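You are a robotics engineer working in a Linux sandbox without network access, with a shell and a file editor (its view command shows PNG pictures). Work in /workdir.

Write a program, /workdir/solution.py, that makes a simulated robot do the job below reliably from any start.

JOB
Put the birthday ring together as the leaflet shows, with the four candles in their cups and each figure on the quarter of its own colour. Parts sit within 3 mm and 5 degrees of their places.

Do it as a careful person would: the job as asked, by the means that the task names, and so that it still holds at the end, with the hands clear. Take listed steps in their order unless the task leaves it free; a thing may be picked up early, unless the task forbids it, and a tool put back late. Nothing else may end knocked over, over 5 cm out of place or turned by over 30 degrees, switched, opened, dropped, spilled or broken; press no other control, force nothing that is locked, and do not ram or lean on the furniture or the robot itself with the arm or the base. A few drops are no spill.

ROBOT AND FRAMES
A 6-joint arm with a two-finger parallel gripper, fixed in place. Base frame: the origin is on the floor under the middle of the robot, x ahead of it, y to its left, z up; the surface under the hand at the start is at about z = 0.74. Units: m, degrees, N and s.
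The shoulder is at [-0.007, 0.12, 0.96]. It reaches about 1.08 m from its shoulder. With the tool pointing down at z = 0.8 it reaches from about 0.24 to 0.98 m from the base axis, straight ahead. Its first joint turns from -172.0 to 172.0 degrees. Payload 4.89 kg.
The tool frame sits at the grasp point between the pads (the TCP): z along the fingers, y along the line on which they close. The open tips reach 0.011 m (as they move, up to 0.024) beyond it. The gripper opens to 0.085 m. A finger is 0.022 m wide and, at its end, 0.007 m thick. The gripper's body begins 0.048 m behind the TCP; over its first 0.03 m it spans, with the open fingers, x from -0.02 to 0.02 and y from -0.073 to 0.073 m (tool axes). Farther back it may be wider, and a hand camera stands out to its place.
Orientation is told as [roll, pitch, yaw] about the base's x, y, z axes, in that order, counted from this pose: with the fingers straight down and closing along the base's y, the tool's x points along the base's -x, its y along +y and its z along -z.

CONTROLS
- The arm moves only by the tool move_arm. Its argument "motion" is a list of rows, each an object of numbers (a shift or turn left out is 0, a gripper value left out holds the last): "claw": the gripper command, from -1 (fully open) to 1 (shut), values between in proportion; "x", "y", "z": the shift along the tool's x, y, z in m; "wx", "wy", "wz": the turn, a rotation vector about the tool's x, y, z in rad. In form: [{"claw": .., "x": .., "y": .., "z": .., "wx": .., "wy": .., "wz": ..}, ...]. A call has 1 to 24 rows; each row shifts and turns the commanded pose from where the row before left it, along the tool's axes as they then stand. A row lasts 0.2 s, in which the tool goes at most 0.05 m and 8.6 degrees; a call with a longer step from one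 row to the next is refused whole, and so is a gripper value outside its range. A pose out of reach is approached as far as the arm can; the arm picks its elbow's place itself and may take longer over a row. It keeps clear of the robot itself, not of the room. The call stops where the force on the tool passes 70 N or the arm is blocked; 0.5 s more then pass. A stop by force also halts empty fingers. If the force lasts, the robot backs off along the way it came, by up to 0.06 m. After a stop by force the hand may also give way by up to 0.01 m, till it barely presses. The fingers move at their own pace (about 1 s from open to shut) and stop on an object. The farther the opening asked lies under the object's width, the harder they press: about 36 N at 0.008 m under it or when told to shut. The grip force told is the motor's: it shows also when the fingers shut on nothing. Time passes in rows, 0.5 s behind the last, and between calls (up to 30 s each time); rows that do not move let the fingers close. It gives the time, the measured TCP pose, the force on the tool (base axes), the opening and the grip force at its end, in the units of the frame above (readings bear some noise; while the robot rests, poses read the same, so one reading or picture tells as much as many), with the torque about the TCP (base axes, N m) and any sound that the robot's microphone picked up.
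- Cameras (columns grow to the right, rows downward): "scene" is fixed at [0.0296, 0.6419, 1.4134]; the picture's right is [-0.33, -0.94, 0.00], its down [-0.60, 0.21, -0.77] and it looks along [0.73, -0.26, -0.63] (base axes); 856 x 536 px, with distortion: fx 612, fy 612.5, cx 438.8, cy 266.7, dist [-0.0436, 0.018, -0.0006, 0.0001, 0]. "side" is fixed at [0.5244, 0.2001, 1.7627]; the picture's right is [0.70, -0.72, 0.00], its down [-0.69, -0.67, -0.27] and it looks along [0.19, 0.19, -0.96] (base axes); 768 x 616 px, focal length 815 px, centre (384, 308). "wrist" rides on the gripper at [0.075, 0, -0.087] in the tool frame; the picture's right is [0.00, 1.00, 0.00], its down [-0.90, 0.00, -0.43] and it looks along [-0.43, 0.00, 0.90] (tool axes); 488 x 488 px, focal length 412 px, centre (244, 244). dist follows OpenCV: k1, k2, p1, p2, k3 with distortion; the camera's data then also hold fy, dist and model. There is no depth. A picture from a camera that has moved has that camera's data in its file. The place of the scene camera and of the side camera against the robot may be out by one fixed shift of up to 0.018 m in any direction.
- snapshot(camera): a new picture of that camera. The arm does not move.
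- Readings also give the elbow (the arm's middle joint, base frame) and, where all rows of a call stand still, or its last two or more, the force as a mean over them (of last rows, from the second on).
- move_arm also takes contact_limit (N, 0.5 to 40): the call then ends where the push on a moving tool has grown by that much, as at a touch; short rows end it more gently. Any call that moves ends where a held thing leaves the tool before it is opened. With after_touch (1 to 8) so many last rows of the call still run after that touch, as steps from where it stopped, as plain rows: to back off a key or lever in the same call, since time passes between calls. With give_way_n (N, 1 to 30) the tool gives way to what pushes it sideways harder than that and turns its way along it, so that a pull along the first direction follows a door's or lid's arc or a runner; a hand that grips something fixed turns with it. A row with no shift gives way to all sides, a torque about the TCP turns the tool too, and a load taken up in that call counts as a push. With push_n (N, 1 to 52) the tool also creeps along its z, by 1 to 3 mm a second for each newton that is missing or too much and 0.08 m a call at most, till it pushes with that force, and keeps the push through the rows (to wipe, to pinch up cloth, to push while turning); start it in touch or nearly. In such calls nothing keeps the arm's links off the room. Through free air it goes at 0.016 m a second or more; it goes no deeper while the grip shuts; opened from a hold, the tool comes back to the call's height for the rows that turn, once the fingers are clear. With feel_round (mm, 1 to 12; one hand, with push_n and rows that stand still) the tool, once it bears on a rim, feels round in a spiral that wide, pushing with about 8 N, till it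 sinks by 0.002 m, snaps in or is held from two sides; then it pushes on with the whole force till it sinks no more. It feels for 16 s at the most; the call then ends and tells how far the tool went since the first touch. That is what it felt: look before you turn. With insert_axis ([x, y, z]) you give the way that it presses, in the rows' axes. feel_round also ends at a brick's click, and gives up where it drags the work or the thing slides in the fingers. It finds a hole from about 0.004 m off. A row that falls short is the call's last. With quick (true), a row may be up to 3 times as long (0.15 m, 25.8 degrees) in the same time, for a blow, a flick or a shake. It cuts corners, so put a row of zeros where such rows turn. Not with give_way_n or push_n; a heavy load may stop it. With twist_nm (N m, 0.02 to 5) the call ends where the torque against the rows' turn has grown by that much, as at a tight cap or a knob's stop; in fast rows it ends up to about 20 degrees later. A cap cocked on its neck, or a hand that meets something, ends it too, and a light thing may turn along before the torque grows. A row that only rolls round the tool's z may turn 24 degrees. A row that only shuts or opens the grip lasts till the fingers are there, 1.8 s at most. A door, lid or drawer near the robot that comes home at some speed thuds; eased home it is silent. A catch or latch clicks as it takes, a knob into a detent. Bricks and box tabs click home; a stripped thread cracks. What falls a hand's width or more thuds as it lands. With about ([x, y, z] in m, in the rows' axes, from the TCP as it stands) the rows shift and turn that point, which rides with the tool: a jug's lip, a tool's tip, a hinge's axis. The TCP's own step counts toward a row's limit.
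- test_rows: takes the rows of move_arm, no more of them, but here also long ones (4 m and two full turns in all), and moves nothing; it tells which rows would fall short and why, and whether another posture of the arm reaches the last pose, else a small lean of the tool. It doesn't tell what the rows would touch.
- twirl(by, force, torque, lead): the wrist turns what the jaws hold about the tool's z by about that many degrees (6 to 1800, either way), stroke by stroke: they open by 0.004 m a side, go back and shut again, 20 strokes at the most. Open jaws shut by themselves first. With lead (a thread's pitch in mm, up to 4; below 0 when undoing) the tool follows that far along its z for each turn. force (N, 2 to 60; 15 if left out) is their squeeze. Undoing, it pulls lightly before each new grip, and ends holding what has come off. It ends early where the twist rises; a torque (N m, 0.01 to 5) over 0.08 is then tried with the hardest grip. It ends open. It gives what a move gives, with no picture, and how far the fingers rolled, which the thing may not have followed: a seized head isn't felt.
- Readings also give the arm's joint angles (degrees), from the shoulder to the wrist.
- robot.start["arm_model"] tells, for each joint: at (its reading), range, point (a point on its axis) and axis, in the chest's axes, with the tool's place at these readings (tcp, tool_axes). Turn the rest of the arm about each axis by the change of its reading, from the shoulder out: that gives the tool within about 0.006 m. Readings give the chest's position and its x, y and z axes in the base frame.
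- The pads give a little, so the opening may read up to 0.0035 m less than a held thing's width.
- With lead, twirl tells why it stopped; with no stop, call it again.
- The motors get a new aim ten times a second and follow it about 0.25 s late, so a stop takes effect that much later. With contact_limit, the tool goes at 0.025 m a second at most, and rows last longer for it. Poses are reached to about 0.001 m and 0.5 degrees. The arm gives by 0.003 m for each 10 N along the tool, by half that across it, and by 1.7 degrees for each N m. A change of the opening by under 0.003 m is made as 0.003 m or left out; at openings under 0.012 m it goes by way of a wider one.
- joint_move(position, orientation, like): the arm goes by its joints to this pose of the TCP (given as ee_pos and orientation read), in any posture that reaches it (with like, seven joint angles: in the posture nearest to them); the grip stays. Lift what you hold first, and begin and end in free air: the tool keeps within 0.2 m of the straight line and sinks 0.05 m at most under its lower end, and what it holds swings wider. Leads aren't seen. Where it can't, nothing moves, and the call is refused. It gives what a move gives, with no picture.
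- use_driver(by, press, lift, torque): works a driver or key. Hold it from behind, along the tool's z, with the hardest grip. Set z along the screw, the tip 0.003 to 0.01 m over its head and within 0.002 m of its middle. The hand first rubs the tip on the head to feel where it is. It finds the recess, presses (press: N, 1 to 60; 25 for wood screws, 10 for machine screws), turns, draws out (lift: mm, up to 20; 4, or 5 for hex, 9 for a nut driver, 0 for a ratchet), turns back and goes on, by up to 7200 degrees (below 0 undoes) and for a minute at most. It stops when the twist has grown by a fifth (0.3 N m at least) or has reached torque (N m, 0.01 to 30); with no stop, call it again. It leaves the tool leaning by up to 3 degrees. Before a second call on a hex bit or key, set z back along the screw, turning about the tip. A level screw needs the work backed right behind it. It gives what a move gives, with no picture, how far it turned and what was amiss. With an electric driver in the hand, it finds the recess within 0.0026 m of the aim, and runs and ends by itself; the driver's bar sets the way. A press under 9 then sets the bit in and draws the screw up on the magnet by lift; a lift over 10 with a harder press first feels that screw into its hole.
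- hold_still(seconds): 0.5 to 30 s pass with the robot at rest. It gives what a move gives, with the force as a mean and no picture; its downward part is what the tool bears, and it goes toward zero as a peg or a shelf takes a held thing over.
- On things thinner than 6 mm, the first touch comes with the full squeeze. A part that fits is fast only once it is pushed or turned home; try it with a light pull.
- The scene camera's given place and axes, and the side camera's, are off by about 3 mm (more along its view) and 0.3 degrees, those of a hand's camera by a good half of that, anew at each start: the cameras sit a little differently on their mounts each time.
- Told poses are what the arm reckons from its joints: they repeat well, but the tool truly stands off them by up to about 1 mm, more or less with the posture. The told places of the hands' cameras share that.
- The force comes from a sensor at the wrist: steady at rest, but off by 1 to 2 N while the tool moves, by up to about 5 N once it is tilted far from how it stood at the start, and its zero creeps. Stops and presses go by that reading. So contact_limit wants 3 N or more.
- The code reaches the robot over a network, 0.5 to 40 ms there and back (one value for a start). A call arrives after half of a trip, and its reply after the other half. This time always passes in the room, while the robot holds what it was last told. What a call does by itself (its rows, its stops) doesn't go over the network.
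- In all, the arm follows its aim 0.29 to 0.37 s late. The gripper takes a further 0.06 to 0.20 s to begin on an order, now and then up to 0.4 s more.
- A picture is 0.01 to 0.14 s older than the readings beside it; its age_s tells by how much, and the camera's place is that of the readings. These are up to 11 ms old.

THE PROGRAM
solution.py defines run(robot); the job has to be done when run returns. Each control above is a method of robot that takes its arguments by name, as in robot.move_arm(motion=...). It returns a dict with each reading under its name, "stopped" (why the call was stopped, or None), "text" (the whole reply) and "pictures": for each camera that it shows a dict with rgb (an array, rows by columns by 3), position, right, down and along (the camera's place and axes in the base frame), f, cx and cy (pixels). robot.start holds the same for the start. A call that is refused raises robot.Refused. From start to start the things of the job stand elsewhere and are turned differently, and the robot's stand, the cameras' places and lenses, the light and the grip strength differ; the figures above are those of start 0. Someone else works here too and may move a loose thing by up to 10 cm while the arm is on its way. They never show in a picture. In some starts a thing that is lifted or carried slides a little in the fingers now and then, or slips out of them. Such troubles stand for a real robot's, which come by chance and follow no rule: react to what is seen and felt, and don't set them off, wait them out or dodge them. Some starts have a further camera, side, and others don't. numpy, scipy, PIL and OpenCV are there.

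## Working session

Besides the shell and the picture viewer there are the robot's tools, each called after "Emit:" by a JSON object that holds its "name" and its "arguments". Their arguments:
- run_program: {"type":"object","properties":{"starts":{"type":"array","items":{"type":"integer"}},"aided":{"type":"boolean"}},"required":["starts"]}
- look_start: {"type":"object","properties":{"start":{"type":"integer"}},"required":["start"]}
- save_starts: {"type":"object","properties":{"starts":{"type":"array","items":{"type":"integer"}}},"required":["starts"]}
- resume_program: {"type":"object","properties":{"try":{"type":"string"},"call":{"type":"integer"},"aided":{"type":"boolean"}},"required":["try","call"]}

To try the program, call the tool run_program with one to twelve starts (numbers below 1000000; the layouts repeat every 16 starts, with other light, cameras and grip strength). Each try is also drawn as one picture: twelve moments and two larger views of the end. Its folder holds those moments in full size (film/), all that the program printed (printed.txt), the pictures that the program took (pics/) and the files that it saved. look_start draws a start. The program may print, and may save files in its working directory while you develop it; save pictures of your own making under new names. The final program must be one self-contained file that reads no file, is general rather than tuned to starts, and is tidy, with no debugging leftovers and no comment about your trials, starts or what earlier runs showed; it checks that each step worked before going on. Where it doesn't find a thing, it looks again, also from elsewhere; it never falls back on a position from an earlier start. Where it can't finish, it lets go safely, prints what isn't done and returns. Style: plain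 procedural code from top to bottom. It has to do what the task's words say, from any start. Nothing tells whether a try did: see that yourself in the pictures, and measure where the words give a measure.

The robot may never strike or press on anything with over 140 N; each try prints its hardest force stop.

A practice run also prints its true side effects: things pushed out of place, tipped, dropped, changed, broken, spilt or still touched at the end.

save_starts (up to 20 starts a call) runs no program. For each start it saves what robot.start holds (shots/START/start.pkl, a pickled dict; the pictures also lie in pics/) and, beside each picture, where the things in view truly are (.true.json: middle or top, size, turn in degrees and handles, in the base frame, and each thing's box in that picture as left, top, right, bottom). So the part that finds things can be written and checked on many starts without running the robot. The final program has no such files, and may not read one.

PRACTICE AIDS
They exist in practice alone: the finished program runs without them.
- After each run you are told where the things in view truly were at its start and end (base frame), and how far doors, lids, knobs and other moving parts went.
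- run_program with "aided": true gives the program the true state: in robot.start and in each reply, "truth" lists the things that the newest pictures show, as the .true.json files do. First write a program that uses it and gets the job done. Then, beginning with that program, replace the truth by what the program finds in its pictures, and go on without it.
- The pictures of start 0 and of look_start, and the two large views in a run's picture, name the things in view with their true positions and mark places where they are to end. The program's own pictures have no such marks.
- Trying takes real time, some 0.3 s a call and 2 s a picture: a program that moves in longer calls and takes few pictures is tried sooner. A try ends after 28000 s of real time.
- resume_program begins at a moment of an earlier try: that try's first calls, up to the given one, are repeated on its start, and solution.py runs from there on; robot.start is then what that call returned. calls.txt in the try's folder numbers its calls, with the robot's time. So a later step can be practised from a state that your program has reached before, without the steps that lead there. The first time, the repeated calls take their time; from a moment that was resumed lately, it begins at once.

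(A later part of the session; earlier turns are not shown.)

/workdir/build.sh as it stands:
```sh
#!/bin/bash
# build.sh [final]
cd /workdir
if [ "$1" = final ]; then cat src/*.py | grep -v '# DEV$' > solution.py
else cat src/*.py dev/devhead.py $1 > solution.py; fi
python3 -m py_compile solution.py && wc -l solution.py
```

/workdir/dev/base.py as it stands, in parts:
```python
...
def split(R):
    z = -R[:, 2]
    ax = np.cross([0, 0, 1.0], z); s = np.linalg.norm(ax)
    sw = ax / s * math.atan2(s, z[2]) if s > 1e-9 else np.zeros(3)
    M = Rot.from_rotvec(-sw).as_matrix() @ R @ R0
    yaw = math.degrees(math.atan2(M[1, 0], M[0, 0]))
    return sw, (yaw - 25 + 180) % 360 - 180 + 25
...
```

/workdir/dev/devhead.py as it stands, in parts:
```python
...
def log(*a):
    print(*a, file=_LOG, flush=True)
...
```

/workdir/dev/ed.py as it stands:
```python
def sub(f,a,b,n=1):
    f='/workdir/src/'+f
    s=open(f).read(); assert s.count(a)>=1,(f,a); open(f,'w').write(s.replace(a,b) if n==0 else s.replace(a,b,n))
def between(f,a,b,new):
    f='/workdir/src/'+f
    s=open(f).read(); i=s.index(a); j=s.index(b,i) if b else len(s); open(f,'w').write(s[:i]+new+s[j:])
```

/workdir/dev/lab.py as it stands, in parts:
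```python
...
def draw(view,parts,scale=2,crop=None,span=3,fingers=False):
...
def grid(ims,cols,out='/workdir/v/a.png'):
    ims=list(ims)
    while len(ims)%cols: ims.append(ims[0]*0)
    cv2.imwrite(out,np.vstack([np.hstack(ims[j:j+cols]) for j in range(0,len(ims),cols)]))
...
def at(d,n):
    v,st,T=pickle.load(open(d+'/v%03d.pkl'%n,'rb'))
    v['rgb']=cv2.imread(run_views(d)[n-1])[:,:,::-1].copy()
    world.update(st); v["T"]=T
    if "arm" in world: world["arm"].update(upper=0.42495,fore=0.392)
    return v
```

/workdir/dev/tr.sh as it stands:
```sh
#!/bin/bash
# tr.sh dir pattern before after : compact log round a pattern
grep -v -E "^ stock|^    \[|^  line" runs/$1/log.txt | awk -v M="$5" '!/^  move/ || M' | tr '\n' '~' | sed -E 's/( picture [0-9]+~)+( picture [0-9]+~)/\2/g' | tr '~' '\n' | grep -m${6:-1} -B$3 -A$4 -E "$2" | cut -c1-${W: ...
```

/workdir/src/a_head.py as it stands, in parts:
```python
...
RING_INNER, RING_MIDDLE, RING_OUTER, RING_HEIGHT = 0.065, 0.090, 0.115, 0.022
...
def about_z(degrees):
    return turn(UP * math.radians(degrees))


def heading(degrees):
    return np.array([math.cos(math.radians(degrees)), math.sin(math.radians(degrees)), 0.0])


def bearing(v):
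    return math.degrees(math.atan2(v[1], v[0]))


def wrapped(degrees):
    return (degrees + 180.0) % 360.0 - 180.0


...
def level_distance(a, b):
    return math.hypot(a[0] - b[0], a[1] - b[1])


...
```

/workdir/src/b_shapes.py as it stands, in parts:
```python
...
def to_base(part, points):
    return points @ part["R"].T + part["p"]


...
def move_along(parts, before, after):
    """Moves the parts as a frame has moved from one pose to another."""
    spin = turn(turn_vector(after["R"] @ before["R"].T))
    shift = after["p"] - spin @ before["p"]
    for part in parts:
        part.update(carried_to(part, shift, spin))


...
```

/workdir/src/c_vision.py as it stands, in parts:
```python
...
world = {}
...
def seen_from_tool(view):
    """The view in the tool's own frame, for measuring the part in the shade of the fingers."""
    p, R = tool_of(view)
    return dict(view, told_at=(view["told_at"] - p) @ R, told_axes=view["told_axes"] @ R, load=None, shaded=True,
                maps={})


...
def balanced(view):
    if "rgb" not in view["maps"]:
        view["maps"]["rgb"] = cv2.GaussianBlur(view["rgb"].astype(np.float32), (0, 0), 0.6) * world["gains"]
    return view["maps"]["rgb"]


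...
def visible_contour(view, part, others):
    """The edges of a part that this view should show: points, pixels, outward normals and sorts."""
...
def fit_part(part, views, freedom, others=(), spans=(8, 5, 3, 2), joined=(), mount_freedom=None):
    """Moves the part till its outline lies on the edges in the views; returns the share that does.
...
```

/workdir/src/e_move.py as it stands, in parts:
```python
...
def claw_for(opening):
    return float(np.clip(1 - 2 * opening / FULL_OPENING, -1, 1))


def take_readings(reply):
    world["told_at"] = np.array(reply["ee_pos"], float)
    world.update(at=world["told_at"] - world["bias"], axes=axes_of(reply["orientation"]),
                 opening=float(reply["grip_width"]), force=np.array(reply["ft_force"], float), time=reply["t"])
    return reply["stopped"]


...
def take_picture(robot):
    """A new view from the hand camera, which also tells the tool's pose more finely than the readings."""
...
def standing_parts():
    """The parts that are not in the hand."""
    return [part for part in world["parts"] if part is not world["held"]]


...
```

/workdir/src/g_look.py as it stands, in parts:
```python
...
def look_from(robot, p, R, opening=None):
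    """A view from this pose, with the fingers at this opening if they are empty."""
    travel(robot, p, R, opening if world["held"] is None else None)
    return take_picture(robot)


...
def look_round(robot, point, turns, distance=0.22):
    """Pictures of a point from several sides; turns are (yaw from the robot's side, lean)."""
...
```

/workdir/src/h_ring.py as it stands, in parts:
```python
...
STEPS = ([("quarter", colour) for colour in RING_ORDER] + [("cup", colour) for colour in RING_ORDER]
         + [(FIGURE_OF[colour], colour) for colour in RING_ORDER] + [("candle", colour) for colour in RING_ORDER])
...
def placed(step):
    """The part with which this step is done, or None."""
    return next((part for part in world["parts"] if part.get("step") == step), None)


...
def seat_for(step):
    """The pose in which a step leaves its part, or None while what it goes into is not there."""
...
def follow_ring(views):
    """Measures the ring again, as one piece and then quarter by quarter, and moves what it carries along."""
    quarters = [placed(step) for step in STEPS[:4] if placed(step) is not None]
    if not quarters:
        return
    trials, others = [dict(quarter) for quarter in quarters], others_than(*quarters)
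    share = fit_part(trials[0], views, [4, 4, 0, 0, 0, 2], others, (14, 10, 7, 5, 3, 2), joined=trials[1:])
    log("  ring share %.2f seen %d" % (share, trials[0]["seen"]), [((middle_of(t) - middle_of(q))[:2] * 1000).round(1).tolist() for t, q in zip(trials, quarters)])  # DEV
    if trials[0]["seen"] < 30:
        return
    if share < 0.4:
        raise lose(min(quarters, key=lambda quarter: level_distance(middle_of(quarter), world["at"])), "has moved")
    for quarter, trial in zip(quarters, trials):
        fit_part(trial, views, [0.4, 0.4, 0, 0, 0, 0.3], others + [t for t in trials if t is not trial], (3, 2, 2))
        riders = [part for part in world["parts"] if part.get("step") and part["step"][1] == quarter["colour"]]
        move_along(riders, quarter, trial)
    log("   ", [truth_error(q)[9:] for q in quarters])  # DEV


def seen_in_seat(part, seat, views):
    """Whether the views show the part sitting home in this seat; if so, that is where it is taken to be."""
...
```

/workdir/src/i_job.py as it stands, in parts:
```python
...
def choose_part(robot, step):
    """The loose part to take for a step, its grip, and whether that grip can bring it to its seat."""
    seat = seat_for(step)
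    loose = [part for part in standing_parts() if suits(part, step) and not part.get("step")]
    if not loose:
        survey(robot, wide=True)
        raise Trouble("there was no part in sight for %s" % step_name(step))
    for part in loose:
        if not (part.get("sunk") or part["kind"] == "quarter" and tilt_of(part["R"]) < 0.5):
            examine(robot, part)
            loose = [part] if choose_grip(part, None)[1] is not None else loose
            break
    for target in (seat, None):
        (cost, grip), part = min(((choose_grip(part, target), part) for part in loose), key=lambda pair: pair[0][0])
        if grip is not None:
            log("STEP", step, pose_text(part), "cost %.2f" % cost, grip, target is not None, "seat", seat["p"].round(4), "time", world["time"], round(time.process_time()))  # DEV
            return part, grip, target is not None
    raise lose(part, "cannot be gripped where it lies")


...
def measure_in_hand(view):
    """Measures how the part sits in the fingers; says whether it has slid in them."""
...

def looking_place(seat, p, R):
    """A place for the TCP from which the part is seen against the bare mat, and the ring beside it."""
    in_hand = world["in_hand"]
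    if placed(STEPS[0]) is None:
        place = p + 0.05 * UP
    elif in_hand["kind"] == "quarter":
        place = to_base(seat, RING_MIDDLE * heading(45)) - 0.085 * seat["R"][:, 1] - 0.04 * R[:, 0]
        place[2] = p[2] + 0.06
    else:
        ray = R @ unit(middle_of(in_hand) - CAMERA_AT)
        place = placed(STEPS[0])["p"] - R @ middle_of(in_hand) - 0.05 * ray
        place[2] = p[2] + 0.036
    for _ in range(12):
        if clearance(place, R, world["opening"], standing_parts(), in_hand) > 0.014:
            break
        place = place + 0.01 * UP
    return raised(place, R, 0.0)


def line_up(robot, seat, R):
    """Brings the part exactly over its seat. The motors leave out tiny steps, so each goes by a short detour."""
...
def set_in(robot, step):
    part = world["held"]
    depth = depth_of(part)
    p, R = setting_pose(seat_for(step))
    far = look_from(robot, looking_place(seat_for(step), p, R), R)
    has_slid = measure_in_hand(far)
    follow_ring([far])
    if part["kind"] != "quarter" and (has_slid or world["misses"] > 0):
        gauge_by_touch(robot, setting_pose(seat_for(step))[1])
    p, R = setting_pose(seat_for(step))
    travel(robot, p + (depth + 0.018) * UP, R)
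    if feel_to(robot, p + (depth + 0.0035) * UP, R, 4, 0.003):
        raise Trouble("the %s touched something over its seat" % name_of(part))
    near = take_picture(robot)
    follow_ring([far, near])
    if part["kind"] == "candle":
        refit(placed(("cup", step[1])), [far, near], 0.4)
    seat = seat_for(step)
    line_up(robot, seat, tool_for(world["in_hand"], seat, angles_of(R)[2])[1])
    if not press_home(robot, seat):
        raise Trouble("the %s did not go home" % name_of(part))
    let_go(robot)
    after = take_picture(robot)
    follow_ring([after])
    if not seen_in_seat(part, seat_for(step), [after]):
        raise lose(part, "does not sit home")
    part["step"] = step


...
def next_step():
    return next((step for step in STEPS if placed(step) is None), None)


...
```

```bash
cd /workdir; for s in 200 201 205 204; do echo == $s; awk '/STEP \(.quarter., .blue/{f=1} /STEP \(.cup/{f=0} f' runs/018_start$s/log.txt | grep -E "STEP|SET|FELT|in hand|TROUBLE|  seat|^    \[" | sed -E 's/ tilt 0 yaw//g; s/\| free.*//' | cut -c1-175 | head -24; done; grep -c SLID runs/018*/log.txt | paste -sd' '
```

```text
== 200
STEP ('quarter', 'blue') blue quarter p [0.4381 0.6013 0.759 ] tilt 0.0 yaw -44.91 cost 0.00 (0, 0, 90) True seat [0.5574 0.2834 0.74  ] time 223.3 12
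  in hand blue quarter kept 0.32 seen 136 [  0.52 -26.38  25.5 ] [-0.   -0.    1.14] TRUE err [-0.2  1.9  3. ] tilt 1 yaw -132.0 
    ['[0.2 1.7 0. ] -42.0', '[-0.4  1.1  0. ] 49.0', '[ 0.2  1.1 -0. ] 138.0']
    ['[0.4 1.6 0. ] -42.0', '[-0.3  1.2  0. ] 49.0', '[0.2 1.2 0. ] 138.0']
SET blue quarter 4 left [ 0.42 -0.11 21.34] F [-0.7 -0.5 -1.1]
SET blue quarter 7 left [ 0.32 -0.01 20.24] F [-0.6 -0.5 -1. ]
TROUBLE the blue quarter did not go home 259.5
  in hand blue quarter kept 0.58 seen 154 [  0.13 -25.8   28.66] [-0.    0.02  0.2 ] TRUE err [-0.2  0.3 -0.3] tilt 2 yaw -132.0 
    ['[0.3 2.3 0. ] -41.0', '[-0.3  1.4  0. ] 48.0', '[ 0.7  1.4 -0. ] 139.0']
    ['[0.2 2.3 0. ] -41.0', '[-0.3  1.4  0. ] 48.0', '[ 0.7  1.4 -0. ] 139.0']
SET blue quarter 4 left [-0.22 -0.33 17.97] F [-0.9 -0.2 -0.4]
SET blue quarter 7 left [ 0.1  -0.53 17.31] F [-1.  -0.5 -0.1]
TROUBLE the blue quarter did not go home 275.5
  in hand blue quarter kept 0.48 seen 153 [ -0.17 -25.86  28.68] [ 0.   -0.04  0.18] TRUE err [-0.5  1.   3.3] tilt 2 yaw -131.0 
    ['[-0.1  2.9  0. ] -41.0', '[-0.6  2.   0. ] 49.0', '[ 1.3  1.1 -0. ] 140.0']
    ['[-0.2  2.9  0. ] -41.0', '[-0.6  1.9  0. ] 49.0', '[ 1.2  1.1 -0. ] 140.0']
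SET blue quarter 4 left [ 0.19 -0.14 24.13] F [ 0.2 -0.7 -0.1]
SET blue quarter 7 left [ 0.39 -0.35 23.33] F [-1.3 -1.4 -0.5]
FELT left -2.37
    ['[0.4 1.3 0. ] -41.0', '[ 1.1 -0.   0. ] 49.0', '[ 1.2  1.2 -0. ] 139.0']
  seat blue quarter p [0.5579 0.2838 0.7397] tilt 0.3 yaw -129.93 share 1.00 seen 290 [-0.25 -0.59 -0.34] TRUE err [ 0.7  1.2 -0.7] -130.0
== 201
STEP ('quarter', 'blue') blue quarter p [0.5086 0.6018 0.759 ] tilt 0.0 yaw -45.10 cost 0.00 (0, 0, 90) True seat [0.5951 0.2523 0.74  ] time 234.0 16
  in hand blue quarter kept 0.89 seen 139 [  0.17 -25.59  24.53] [-0.   -0.02 -0.17] TRUE err [-0.6  0.7 -0.4] -147.0 
    ['[-0.1 -2.6  0. ] -56.0', '[ 0.5  0.6 -0. ] 33.0', '[-0.7  0.6 -0. ] 124.0']
    ['[-0.1 -2.6  0. ] -56.0', '[ 0.5  0.6 -0. ] 33.0', '[-0.7  0.6 -0. ] 124.0']
SET blue quarter 4 left [ 0.25  0.42 19.8 ] F [ 0.7  0.1 -1.3]
SET blue quarter 7 left [ 0.3   0.71 15.04] F [ 0.3 -0.1  0.7]
TROUBLE the blue quarter did not go home 264.3
  in hand blue quarter kept 0.41 seen 144 [  0.71 -25.69  24.55] [-0.    0.01  0.08] TRUE err [-0.3  1.4 -0.7] tilt 4 yaw -147.0 
    ['[-0.7 -2.2  0. ] -57.0', '[ 1.2  0.1 -0. ] 33.0', '[-0.1  0.3 -0. ] 123.0']
    ['[-0.8 -2.1  0. ] -57.0', '[ 1.1 -0.1 -0. ] 33.0', '[-0.2  0.3 -0. ] 123.0']
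SET blue quarter 4 left [ 0.33  0.35 18.76] F [ 0.2  0.  -1. ]
SET blue quarter 7 left [-0.    0.51 14.41] F [ 0.4  0.1 -0.6]
TROUBLE the blue quarter did not go home 285.7
  in hand blue quarter kept 0.44 seen 143 [  0.89 -25.61  24.44] [ 0.    0.01 -0.12] TRUE err [ 0.1  0.6 -0.5] tilt 4 yaw -148.0 
    ['[-0.7 -2.   0. ] -57.0', '[ 0.1 -0.9 -0. ] 33.0', '[-0.   0.3 -0. ] 123.0']
    ['[-0.8 -2.   0. ] -57.0', '[ 0.2 -0.8 -0. ] 33.0', '[ 0.   0.4 -0. ] 123.0']
SET blue quarter 4 left [-0.11  0.48 18.51] F [ 0.4 -0.1 -0.7]
SET blue quarter 7 left [ 0.09  0.4  13.97] F [1.2 0.1 0.1]
FELT left -1.62
    ['[0.6 0.7 0. ] -58.0', '[ 0.6 -0.1 -0. ] 32.0', '[ 2.4 -1.  -0. ] 122.0']
  seat blue quarter p [0.5952 0.254  0.7394] tilt 0.2 yaw -148.78 share 0.99 seen 278 [-0.81  0.95 -0.64] TRUE err [-0.   0.1 -0.7] -149.0
== 205
STEP ('quarter', 'blue') blue quarter p [0.4032 0.6425 0.759 ] tilt 0.0 yaw -47.24 cost 0.00 (0, 0, 90) True seat [0.5643 0.3633 0.74  ] time 221.6 12
  in hand blue quarter kept 0.26 seen 147 [ -0.94 -25.68  24.85] [ 0.   -0.    0.25] TRUE err [-0.9  0.7  4.5] tilt 1 yaw -150.0 
    ['[-1.   1.3 -0. ] -60.0', '[-0.7  1.5  0. ] 30.0', '[ 0.   1.2 -0. ] 120.0']
    ['[-0.5  1.2 -0. ] -60.0', '[-0.8  1.4  0. ] 30.0', '[ 0.   1.2 -0. ] 120.0']
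SET blue quarter 4 left [-0.07  0.33 21.63] F [-0.7 -0.7 -0.1]
SET blue quarter 7 left [-0.02  0.25 21.23] F [-0.3 -0.6 -0.1]
TROUBLE the blue quarter did not go home 251.4
  in hand blue quarter kept 0.91 seen 173 [ -0.76 -25.67  29.26] [ 0.   -0.1   0.01] TRUE err [-0.3  0.7 -0.3] tilt 1 yaw -150.0 
    ['[-0.2  1.3 -0. ] -60.0', '[-0.5  1.5  0. ] 30.0', '[ 0.4  1.3 -0. ] 120.0']
    ['[-0.   1.1 -0. ] -60.0', '[-0.5  1.4  0. ] 30.0', '[ 0.4  1.3 -0. ] 120.0']
SET blue quarter 4 left [ 0.4   0.15 21.11] F [-0.3 -0.4  0.7]
SET blue quarter 7 left [ 0.2  -0.25 20.31] F [-0.1 -0.4 -0.3]
TROUBLE the blue quarter did not go home 270.3
  in hand blue quarter kept 0.75 seen 166 [ -0.63 -25.8   29.28] [ 0.   -0.08  0.25] TRUE err [0.4 1.3 0.1] tilt 2 yaw -150.0 
    ['[-0.   1.2 -0. ] -60.0', '[-0.5  1.6  0. ] 30.0', '[ 0.3  1.4 -0. ] 120.0']
    ['[-0.   1.1 -0. ] -60.0', '[-0.4  1.6  0. ] 30.0', '[ 0.3  1.4 -0. ] 120.0']
SET blue quarter 4 left [ 0.05 -0.35 14.58] F [ 0.  -0.3 -0.6]
SET blue quarter 7 left [ 0.35 -0.25 -0.32] F [-0.7 -0.8  1.1]
    ['[-1.1  1.4 -0. ] -60.0', '[-0.8  0.8  0. ] 30.0', '[-0.1  0.4 -0. ] 120.0']
  seat blue quarter p [0.5646 0.3634 0.7402] tilt 0.4 yaw -149.44 share 1.00 seen 312 [ 0.02 -0.04  0.24] TRUE err [-0.4  1.  -0.3] -150.0
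== 204
STEP ('quarter', 'blue') blue quarter p [0.5452 0.5653 0.759 ] tilt 0.0 yaw -45.05 cost 0.00 (0, 0, 90) True seat [0.6267 0.2198 0.74  ] time 224.2 13
  in hand blue quarter kept 0.87 seen 135 [  0.12 -25.46  23.15] [-0.   -0.08 -0.48] TRUE err [-0.2  0.1 -0.3] -120.0 
    ['[ 0.6 -2.  -0. ] -30.0', '[ 0.7 -2.4 -0. ] 60.0', '[ 0.8 -0.3 -0. ] 150.0']
    ['[ 0.6 -2.  -0. ] -30.0', '[ 0.7 -2.4 -0. ] 60.0', '[ 0.8 -0.3  0. ] 150.0']
SET blue quarter 4 left [ 0.34  0.28 19.73] F [-0.6  0.5  0.7]
SET blue quarter 7 left [-0.12 -0.4   0.15] F [-0.9  0.4  0.7]
    ['[-0.  -1.2 -0. ] -30.0', '[ 0.5 -3.2 -0. ] 60.0', '[ 2.3 -1.7  0. ] 149.0']
  seat blue quarter p [0.6273 0.2182 0.7392] tilt 0.5 yaw -120.44 share 0.99 seen 291 [-1.62 -0.27 -0.79] TRUE err [-0.3 -0.5 -0.8] -120.0
TROUBLE the blue quarter does not sit home 262.4
runs/018_start200/log.txt:4 runs/018_start201/log.txt:2 runs/018_start202/log.txt:0 runs/018_start203/log.txt:2 runs/018_start204/log.txt:0 runs/018_start205/log.txt:2 runs/018_start206/log.txt:0 runs/018_start207/log.txt:0 runs/018_start208/log.txt:2 runs/018_start209/log.txt:1 runs/018_start210/log.txt:0 runs/018_start211/log.txt:0
```

```bash
cd /workdir && for s in 200 205; do grep -m1 -E "in hand blue" runs/018_start$s/log.txt | sed 's/.*| free/free/'; done; n=$(awk '/STEP \(.quarter., .blue/{f=1} f&&/picture/{print $2; exit}' runs/018_start201/log.txt); m=$(awk '/STEP \(.quarter., .blue/{f=1} f&&/picture/{print $2; exit}' runs/018_start200/log.txt); echo $n $m; cat > dev/t27.py <<'E'
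exec(open('/workdir/dev/lab.py').read())
ims=[]
for a in sys.argv[1:]:
    d,ns=a.split(':')
    for n in ns.split(','):
        at('runs/'+d,int(n)+1); st=dict(world); v=at('runs/'+d,int(n)); world.update(st)
        im=draw(v,standing_parts(),scale=1)
        if v['load'] is not None and world['held'] is not None:
            w=seen_from_tool(dict(v,rgb=im[:,:,::-1].copy())); w['maps']=seen_from_tool(v)['maps']; balanced(dict(seen_from_tool(v),maps=w['maps'])); im=draw(w,[world['in_hand']],scale=1)
        ims.append(im)
grid(ims,min(4,len(ims)))
E
python3 dev/t27.py 018_start201:$((n-1)),$((n+2)),$((n+3)),$((n+4)) 018_start200:$((m-1)),$((m+2)),$((m+3)),$((m+4))
```

```text
free 0.90 [  0.03 -25.72  28.63] [ 0.38 -0.69 -0.01] apart 7.4 SLID
free 0.94 [ -0.76 -25.71  29.27] [ 0.42 -0.9   0.04] apart 8.8 SLID
48 48
```

View /workdir/v/a.png

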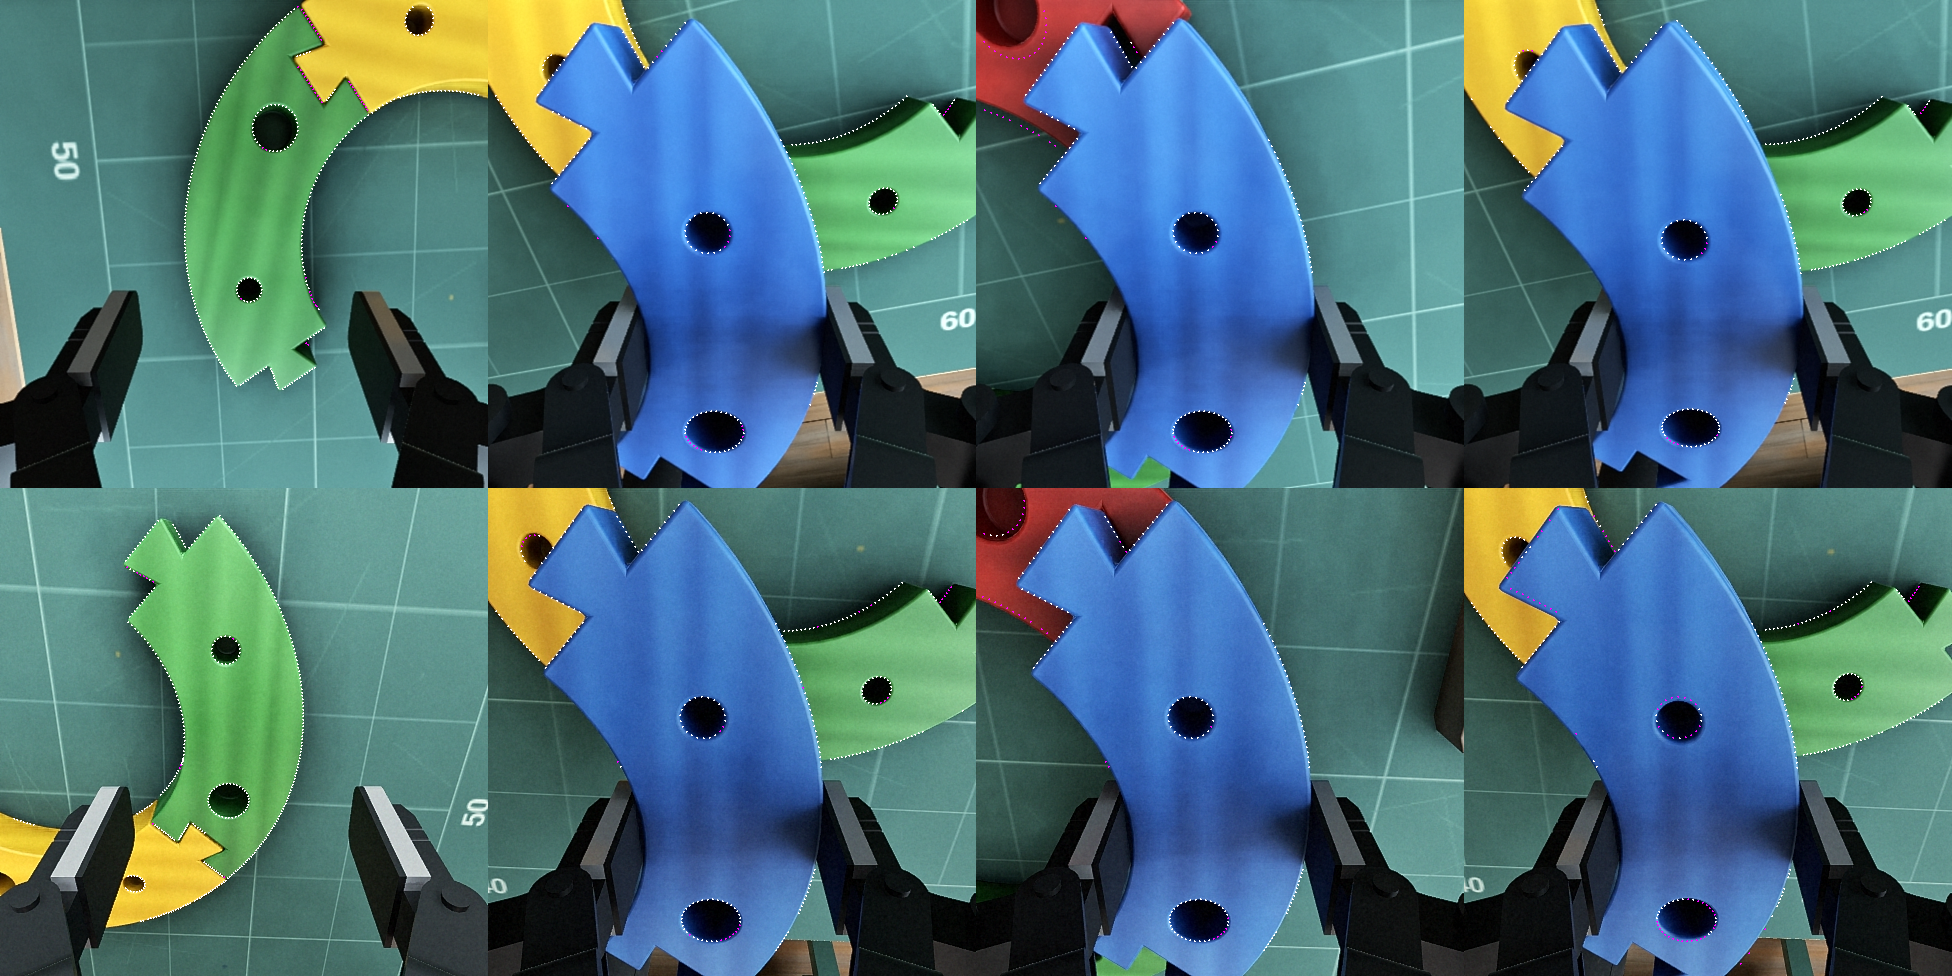

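```bash
cd /workdir && python3 - <<'E'
exec(open('/workdir/dev/ed.py').read())
sub('h_ring.py','''        fit_part(trial, views, [0.4, 0.4, 0, 0, 0, 0.3], others + [t for t in trials if t is not trial], (3, 2, 2))
''','''        hiding = others + [other for other in trials if other is not trial]
        if sum(len(visible_contour(view, trial, hiding)[0]) for view in views) > 160:
            fit_part(trial, views, [1.2, 1.2, 0, 0, 0, 0.8], hiding, (8, 5, 3, 2, 2))
        else:
            fit_part(trial, views, [0.4, 0.4, 0, 0, 0, 0.3], hiding, (3, 2, 2))
''')
sub('i_job.py','''def looking_place(seat, p, R):
    """A place for the TCP from which the part is seen against the bare mat, and the ring beside it."""
''','''def looking_place(seat, p, R, end=45):
    """A place for the TCP from which the part is seen against the bare mat, and its seat beside it.

    For a quarter, end tells which of its joints is to be seen: 45 for the socket, 135 for the tail.
    """
''')
sub('i_job.py','RING_MIDDLE * heading(45)) - 0.085','RING_MIDDLE * heading(end)) - 0.085')
between('i_job.py','''    far = look_from(robot, looking_place''','''    if part["kind"] != "quarter" and (has_slid''','''    ends = (135, 45) if step == STEPS[3] else (45,)
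    views = [look_from(robot, looking_place(seat_for(step), p, R, end), R) for end in ends]
    has_slid = measure_in_hand(views[-1])
    follow_ring(views)
''')
sub('i_job.py','''    near = take_picture(robot)
    follow_ring([far, near])
''','''    views.append(take_picture(robot))
    follow_ring(views)
''')
sub('i_job.py','[far, near], 0.4','views, 0.4')
sub('i_job.py','''    after = take_picture(robot)
    follow_ring([after])
    if not seen_in_seat(part, seat_for(step), [after]):
''','''    views = [take_picture(robot)]
    if step in STEPS[1:4]:
        views += look_round(robot, seat["p"], ((-35, 0), (35, 0)), 0.3)
    follow_ring(views)
    if not seen_in_seat(part, seat_for(step), views):
''')
sub('i_job.py','''    seat = seat_for(step)
    line_up(''','''    seat = seat_for(step)
    if step == STEPS[3]:  # DEV
        log("SET chord %.2f" % (1000 * (level_distance(to_base(placed(STEPS[2]), RING_MIDDLE * heading(135)), to_base(placed(STEPS[0]), RING_MIDDLE * heading(45))) - RING_MIDDLE * 2 ** 0.5)), [round(wrapped(bearing(placed(STEPS[k])["R"][:, 0]) - bearing(placed(STEPS[0])["R"][:, 0]) - 90 * k), 2) for k in (1, 2)])  # DEV
    line_up(''')
E
for s in 202 206 211; do W=190 dev/tr.sh 018_start$s TROUBLE 4 0; grep -A30 TROUBLE runs/018_start$s/log.txt | grep -m1 -E "stock (red|blue)" | cut -c1-150;  grep -A80 TROUBLE runs/018_start$s/log.txt | grep -m1 STEP | cut -c1-120; done; grep -h SLID runs/018*/log.txt | sed -E 's/TRUE err//; s/seen [0-9]+//' | cut -c1-200
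```

```text
       [-0.73479193,  0.67829258,  0.        ],
       [ 0.        ,  0.        ,  1.        ]]))
 picture 25
calibrated 7 0.1420481359131666 [ 0.1   0.43 -1.23] [-0.039  0.021  0.008] TRUE err [-0.6  0.9 -0. ] tilt 0 yaw -62.0
TROUBLE the red quarter is not where it was 86.4
 stock blue quarter p [0.3669 0.6732 0.759 ] tilt 0.0 yaw -45.26 None None 0.94 TRUE err [-1.   0.9 -0. ] tilt 0 yaw -45.0
STEP ('quarter', 'red') red quarter p [0.5092 0.4746 0.74  ] tilt 0.0 yaw -63.96 cost 0.00 (0, 0, 90) True seat [0.5392 
 picture 26
  refit red quarter p [0.7058 0.4532 0.74  ] tilt 0.0 yaw -71.34 share 0.98 seen 301 moved [-0.19  0.15  0.  ] TRUE err [-0.9 -1.  -0. ] tilt 0 yaw -71.0
 picture 27
  refit red quarter p [0.7058 0.4532 0.74  ] tilt 0.0 yaw -71.34 share 0.59 seen 497 moved [-0.  0.  0.] TRUE err [-0.9 -1.  -0. ] tilt 0 yaw -71.0
TROUBLE the red quarter did not come between the fingers 106.0
 stock blue quarter p [0.4937 0.6734 0.759 ] tilt 0.0 yaw -43.21 None None 0.98 TRUE err [-2.1 -0.9  0. ] tilt 0 yaw -43.0
  seat green quarter p [0.5122 0.337  0.74  ] tilt 0.3 yaw 127.81 share 0.97 seen 323 [0.66 0.02 0.03] TRUE err [-0.4  0.6 -0.3] tilt 0 yaw 128.0
STEP ('quarter', 'blue') blue quarter p [0.4334 0.6719 0.759 ] tilt 0.0 yaw -46.69 cost 0.00 (0, 0, 90) True seat [0.5112 0.3368 0.74  ] time 219.2 11
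 picture 48
  refit blue quarter p [0.4334 0.6726 0.759 ] tilt 0.0 yaw -46.69 share 0.88 seen 324 moved [-0.    0.71 -0.  ] TRUE err [ 0.  -0.2 -0. ] tilt 0 yaw -47.0
TROUBLE the blue quarter was not free for the fingers 230.2
 stock red quarter p [0.5112 0.3375 0.74  ] tilt 0.0 yaw -52.27 False ('quarter', 'red') 0.99 TRUE err [-0.1 -0.2  0. ] tilt 0 yaw -52.0
STEP ('quarter', 'blue') blue quarter p [0.4065 0.6283 0.759 ] tilt 0.0 yaw -38.00 cost 0.00 (0, 0, 90) True seat [0.511
  in hand green quarter kept 0.29  [ -0.78 -25.76  24.62] [ 0.   -0.    0.53]  [-0.5  1.4  4.6] tilt 1 yaw 137.0 | free 0.93 [ -0.41 -25.75  29.14] [ 0.18 -1.06  0.32] apart 9.2 SLID
  in hand blue quarter kept 0.32  [  0.52 -26.38  25.5 ] [-0.   -0.    1.14]  [-0.2  1.9  3. ] tilt 1 yaw -132.0 | free 0.90 [  0.03 -25.72  28.63] [ 0.38 -0.69 -0.01] apart 7.4 SLID
  in hand blue quarter kept 0.48  [ -0.17 -25.86  28.68] [ 0.   -0.04  0.18]  [-0.5  1.   3.3] tilt 2 yaw -131.0 | free 0.95 [  0.59 -25.75  31.95] [ 0.21  2.21 -0.14] apart 7.6 SLID
  in hand candle kept 0.83  [ 1.4  -0.07 74.86] [ 0.31  0.26 -0.  ]  [0.6 1.4 1.8] tilt 0 yaw -121.0 | free 0.99 [ 2.51 -0.04 73.62] [ 0.05 -0.9   0.  ] apart 4.5 SLID
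  in hand blue quarter kept 0.41  [  0.71 -25.69  24.55] [-0.    0.01  0.08]  [-0.3  1.4 -0.7] tilt 4 yaw -147.0 | free 0.94 [  0.76 -25.56  24.43] [0.26 3.59 0.2 ] apart 5.5 SLID
  in hand blue quarter kept 0.44  [  0.89 -25.61  24.44] [ 0.    0.01 -0.12]  [ 0.1  0.6 -0.5] tilt 4 yaw -148.0 | free 0.92 [  1.2  -25.52  23.9 ] [ 0.41  3.95 -0.02] apart 6.6 SLID
  in hand yellow quarter kept 0.31  [  0.23 -25.57  24.05] [ 0.    0.01 -0.13]  [ 0.3 -0.4  8. ] tilt 3 yaw 36.0 | free 0.99 [  0.3  -25.79  32.11] [ 0.12 -2.9  -0.43] apart 15.1 SLID
  in hand green quarter kept 0.33  [  0.3  -25.85  25.62] [-0.    0.01  0.39]  [ 0.2 -1.4  4.6] tilt 1 yaw 126.0 | free 1.00 [  0.42 -25.77  29.87] [-0.05 -0.92  0.1 ] apart 8.9 SLID
  in hand green quarter kept 0.29  [  0.18 -27.03  25.16] [ 0.   -0.01  1.17]  [1.3 1.5 6.2] tilt 1 yaw 120.0 | free 0.96 [ -0.47 -25.87  31.5 ] [ 0.39 -1.57 -0.42] apart 11.9 SLID
  in hand blue quarter kept 0.26  [ -0.94 -25.68  24.85] [ 0.   -0.    0.25]  [-0.9  0.7  4.5] tilt 1 yaw -150.0 | free 0.94 [ -0.76 -25.71  29.27] [ 0.42 -0.9   0.04] apart 8.8 SLID
  in hand yellow quarter kept 0.24  [ -0.64 -25.55  23.55] [-0.   0.   0.3]  [0.2 0.6 7.3] tilt 2 yaw 42.0 | free 0.98 [ -0.31 -25.73  30.2 ] [ 0.25 -1.54  0.12] apart 12.8 SLID
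  in hand beehive kept 0.17  [-0.21 -0.59 41.15] [ 0.08 -0.01  0.  ]  [ 0.4 -1.5 -2.6] tilt 2 yaw -131.0 | free 0.76 [-0.86 -0.07 38.88] [ 0.27 -0.23  0.  ] apart 6.8 SLID
  in hand yellow quarter kept 0.33  [ -0.17 -25.86  23.52] [ 0.   -0.    0.45]  [-0.1  0.9  3.6] tilt 0 yaw 29.0 | free 0.95 [ -0.03 -25.93  26.62] [ 0.27 -0.66  0.37] apart 7.3 SLID
```

```bash
cd /workdir && cat > dev/x_drop2.py <<'E'

# simulated slips along the real path, and a ring that is not where it is believed to be
_rng, _dropped, _plan = [None], [], {}
_real_pick_up, _real_send = pick_up, send
def pick_up(robot, part, grip):
    _real_pick_up(robot, part, grip)
    if _rng[0] is None:
        _rng[0] = np.random.default_rng(int(robot.start["pictures"]["wrist"]["rgb"].sum()) % 100000 + SEED)
        _plan["steps"] = [STEPS[k] for group in DROP_GROUPS for k in [int(_rng[0].choice(group))]]
        _plan["shift"] = STEPS[int(_rng[0].choice(SHIFT_AT))] if SHIFT_AT else None
    step = next_step()
    if step in _plan["steps"] and step not in _dropped:
        _dropped.append(step)
        _plan["at"] = float(_rng[0].choice(DROP_SHARES))
    elif step == _plan["shift"]:
        _plan["shift"] = None
        ring = [p for p in world["parts"] if p.get("step")]
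        before = dict(p=ring[0]["p"], R=np.eye(3))
        d = _rng[0].uniform(0.015, 0.06) * heading(_rng[0].uniform(0, 360))
        move_along(ring + [world["site"]], before, dict(p=before["p"] + d, R=about_z(_rng[0].uniform(-12, 12))))
        log("SHIFT", step, d); print("SHIFT", step, d.round(3))
def send(robot, poses, opening=None, **options):
    if "at" in _plan and world["held"] is not None and len(poses) > 3 and not options:
        k = int(_plan.pop("at") * len(poses))
        _real_send(robot, [world["aim"]] + poses[:k])
        log("DROP", next_step(), k, len(poses), world["at"].round(3)); print("DROP", next_step(), k, len(poses))
        w = world["held_width"]
        kick = _rng[0].normal(size=2) * 0.003
        take_readings(robot.move_arm(motion=[dict(claw=claw_for(w + 0.008), x=kick[0], y=kick[1])] + [dict(x=kick[0], y=kick[1])] * 2 + [dict(z=-0.002)] * 3))
        world["aim"] = (world["at"], world["axes"])
        _real_send(robot, [world["aim"]] + poses[k:], w - 0.006)
    return _real_send(robot, poses, opening, **options)
SEED, DROP_GROUPS, DROP_SHARES, SHIFT_AT = 0, ((0, 1), (2, 3)), (0, 0.15, 0.3, 0.5, 0.75), (1, 2, 5, 9, 14)
E
./build.sh dev/x_drop2.py; rm -rf runs/00[2-9]* runs/01[0-2]*
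```

```text
2000 solution.py
```

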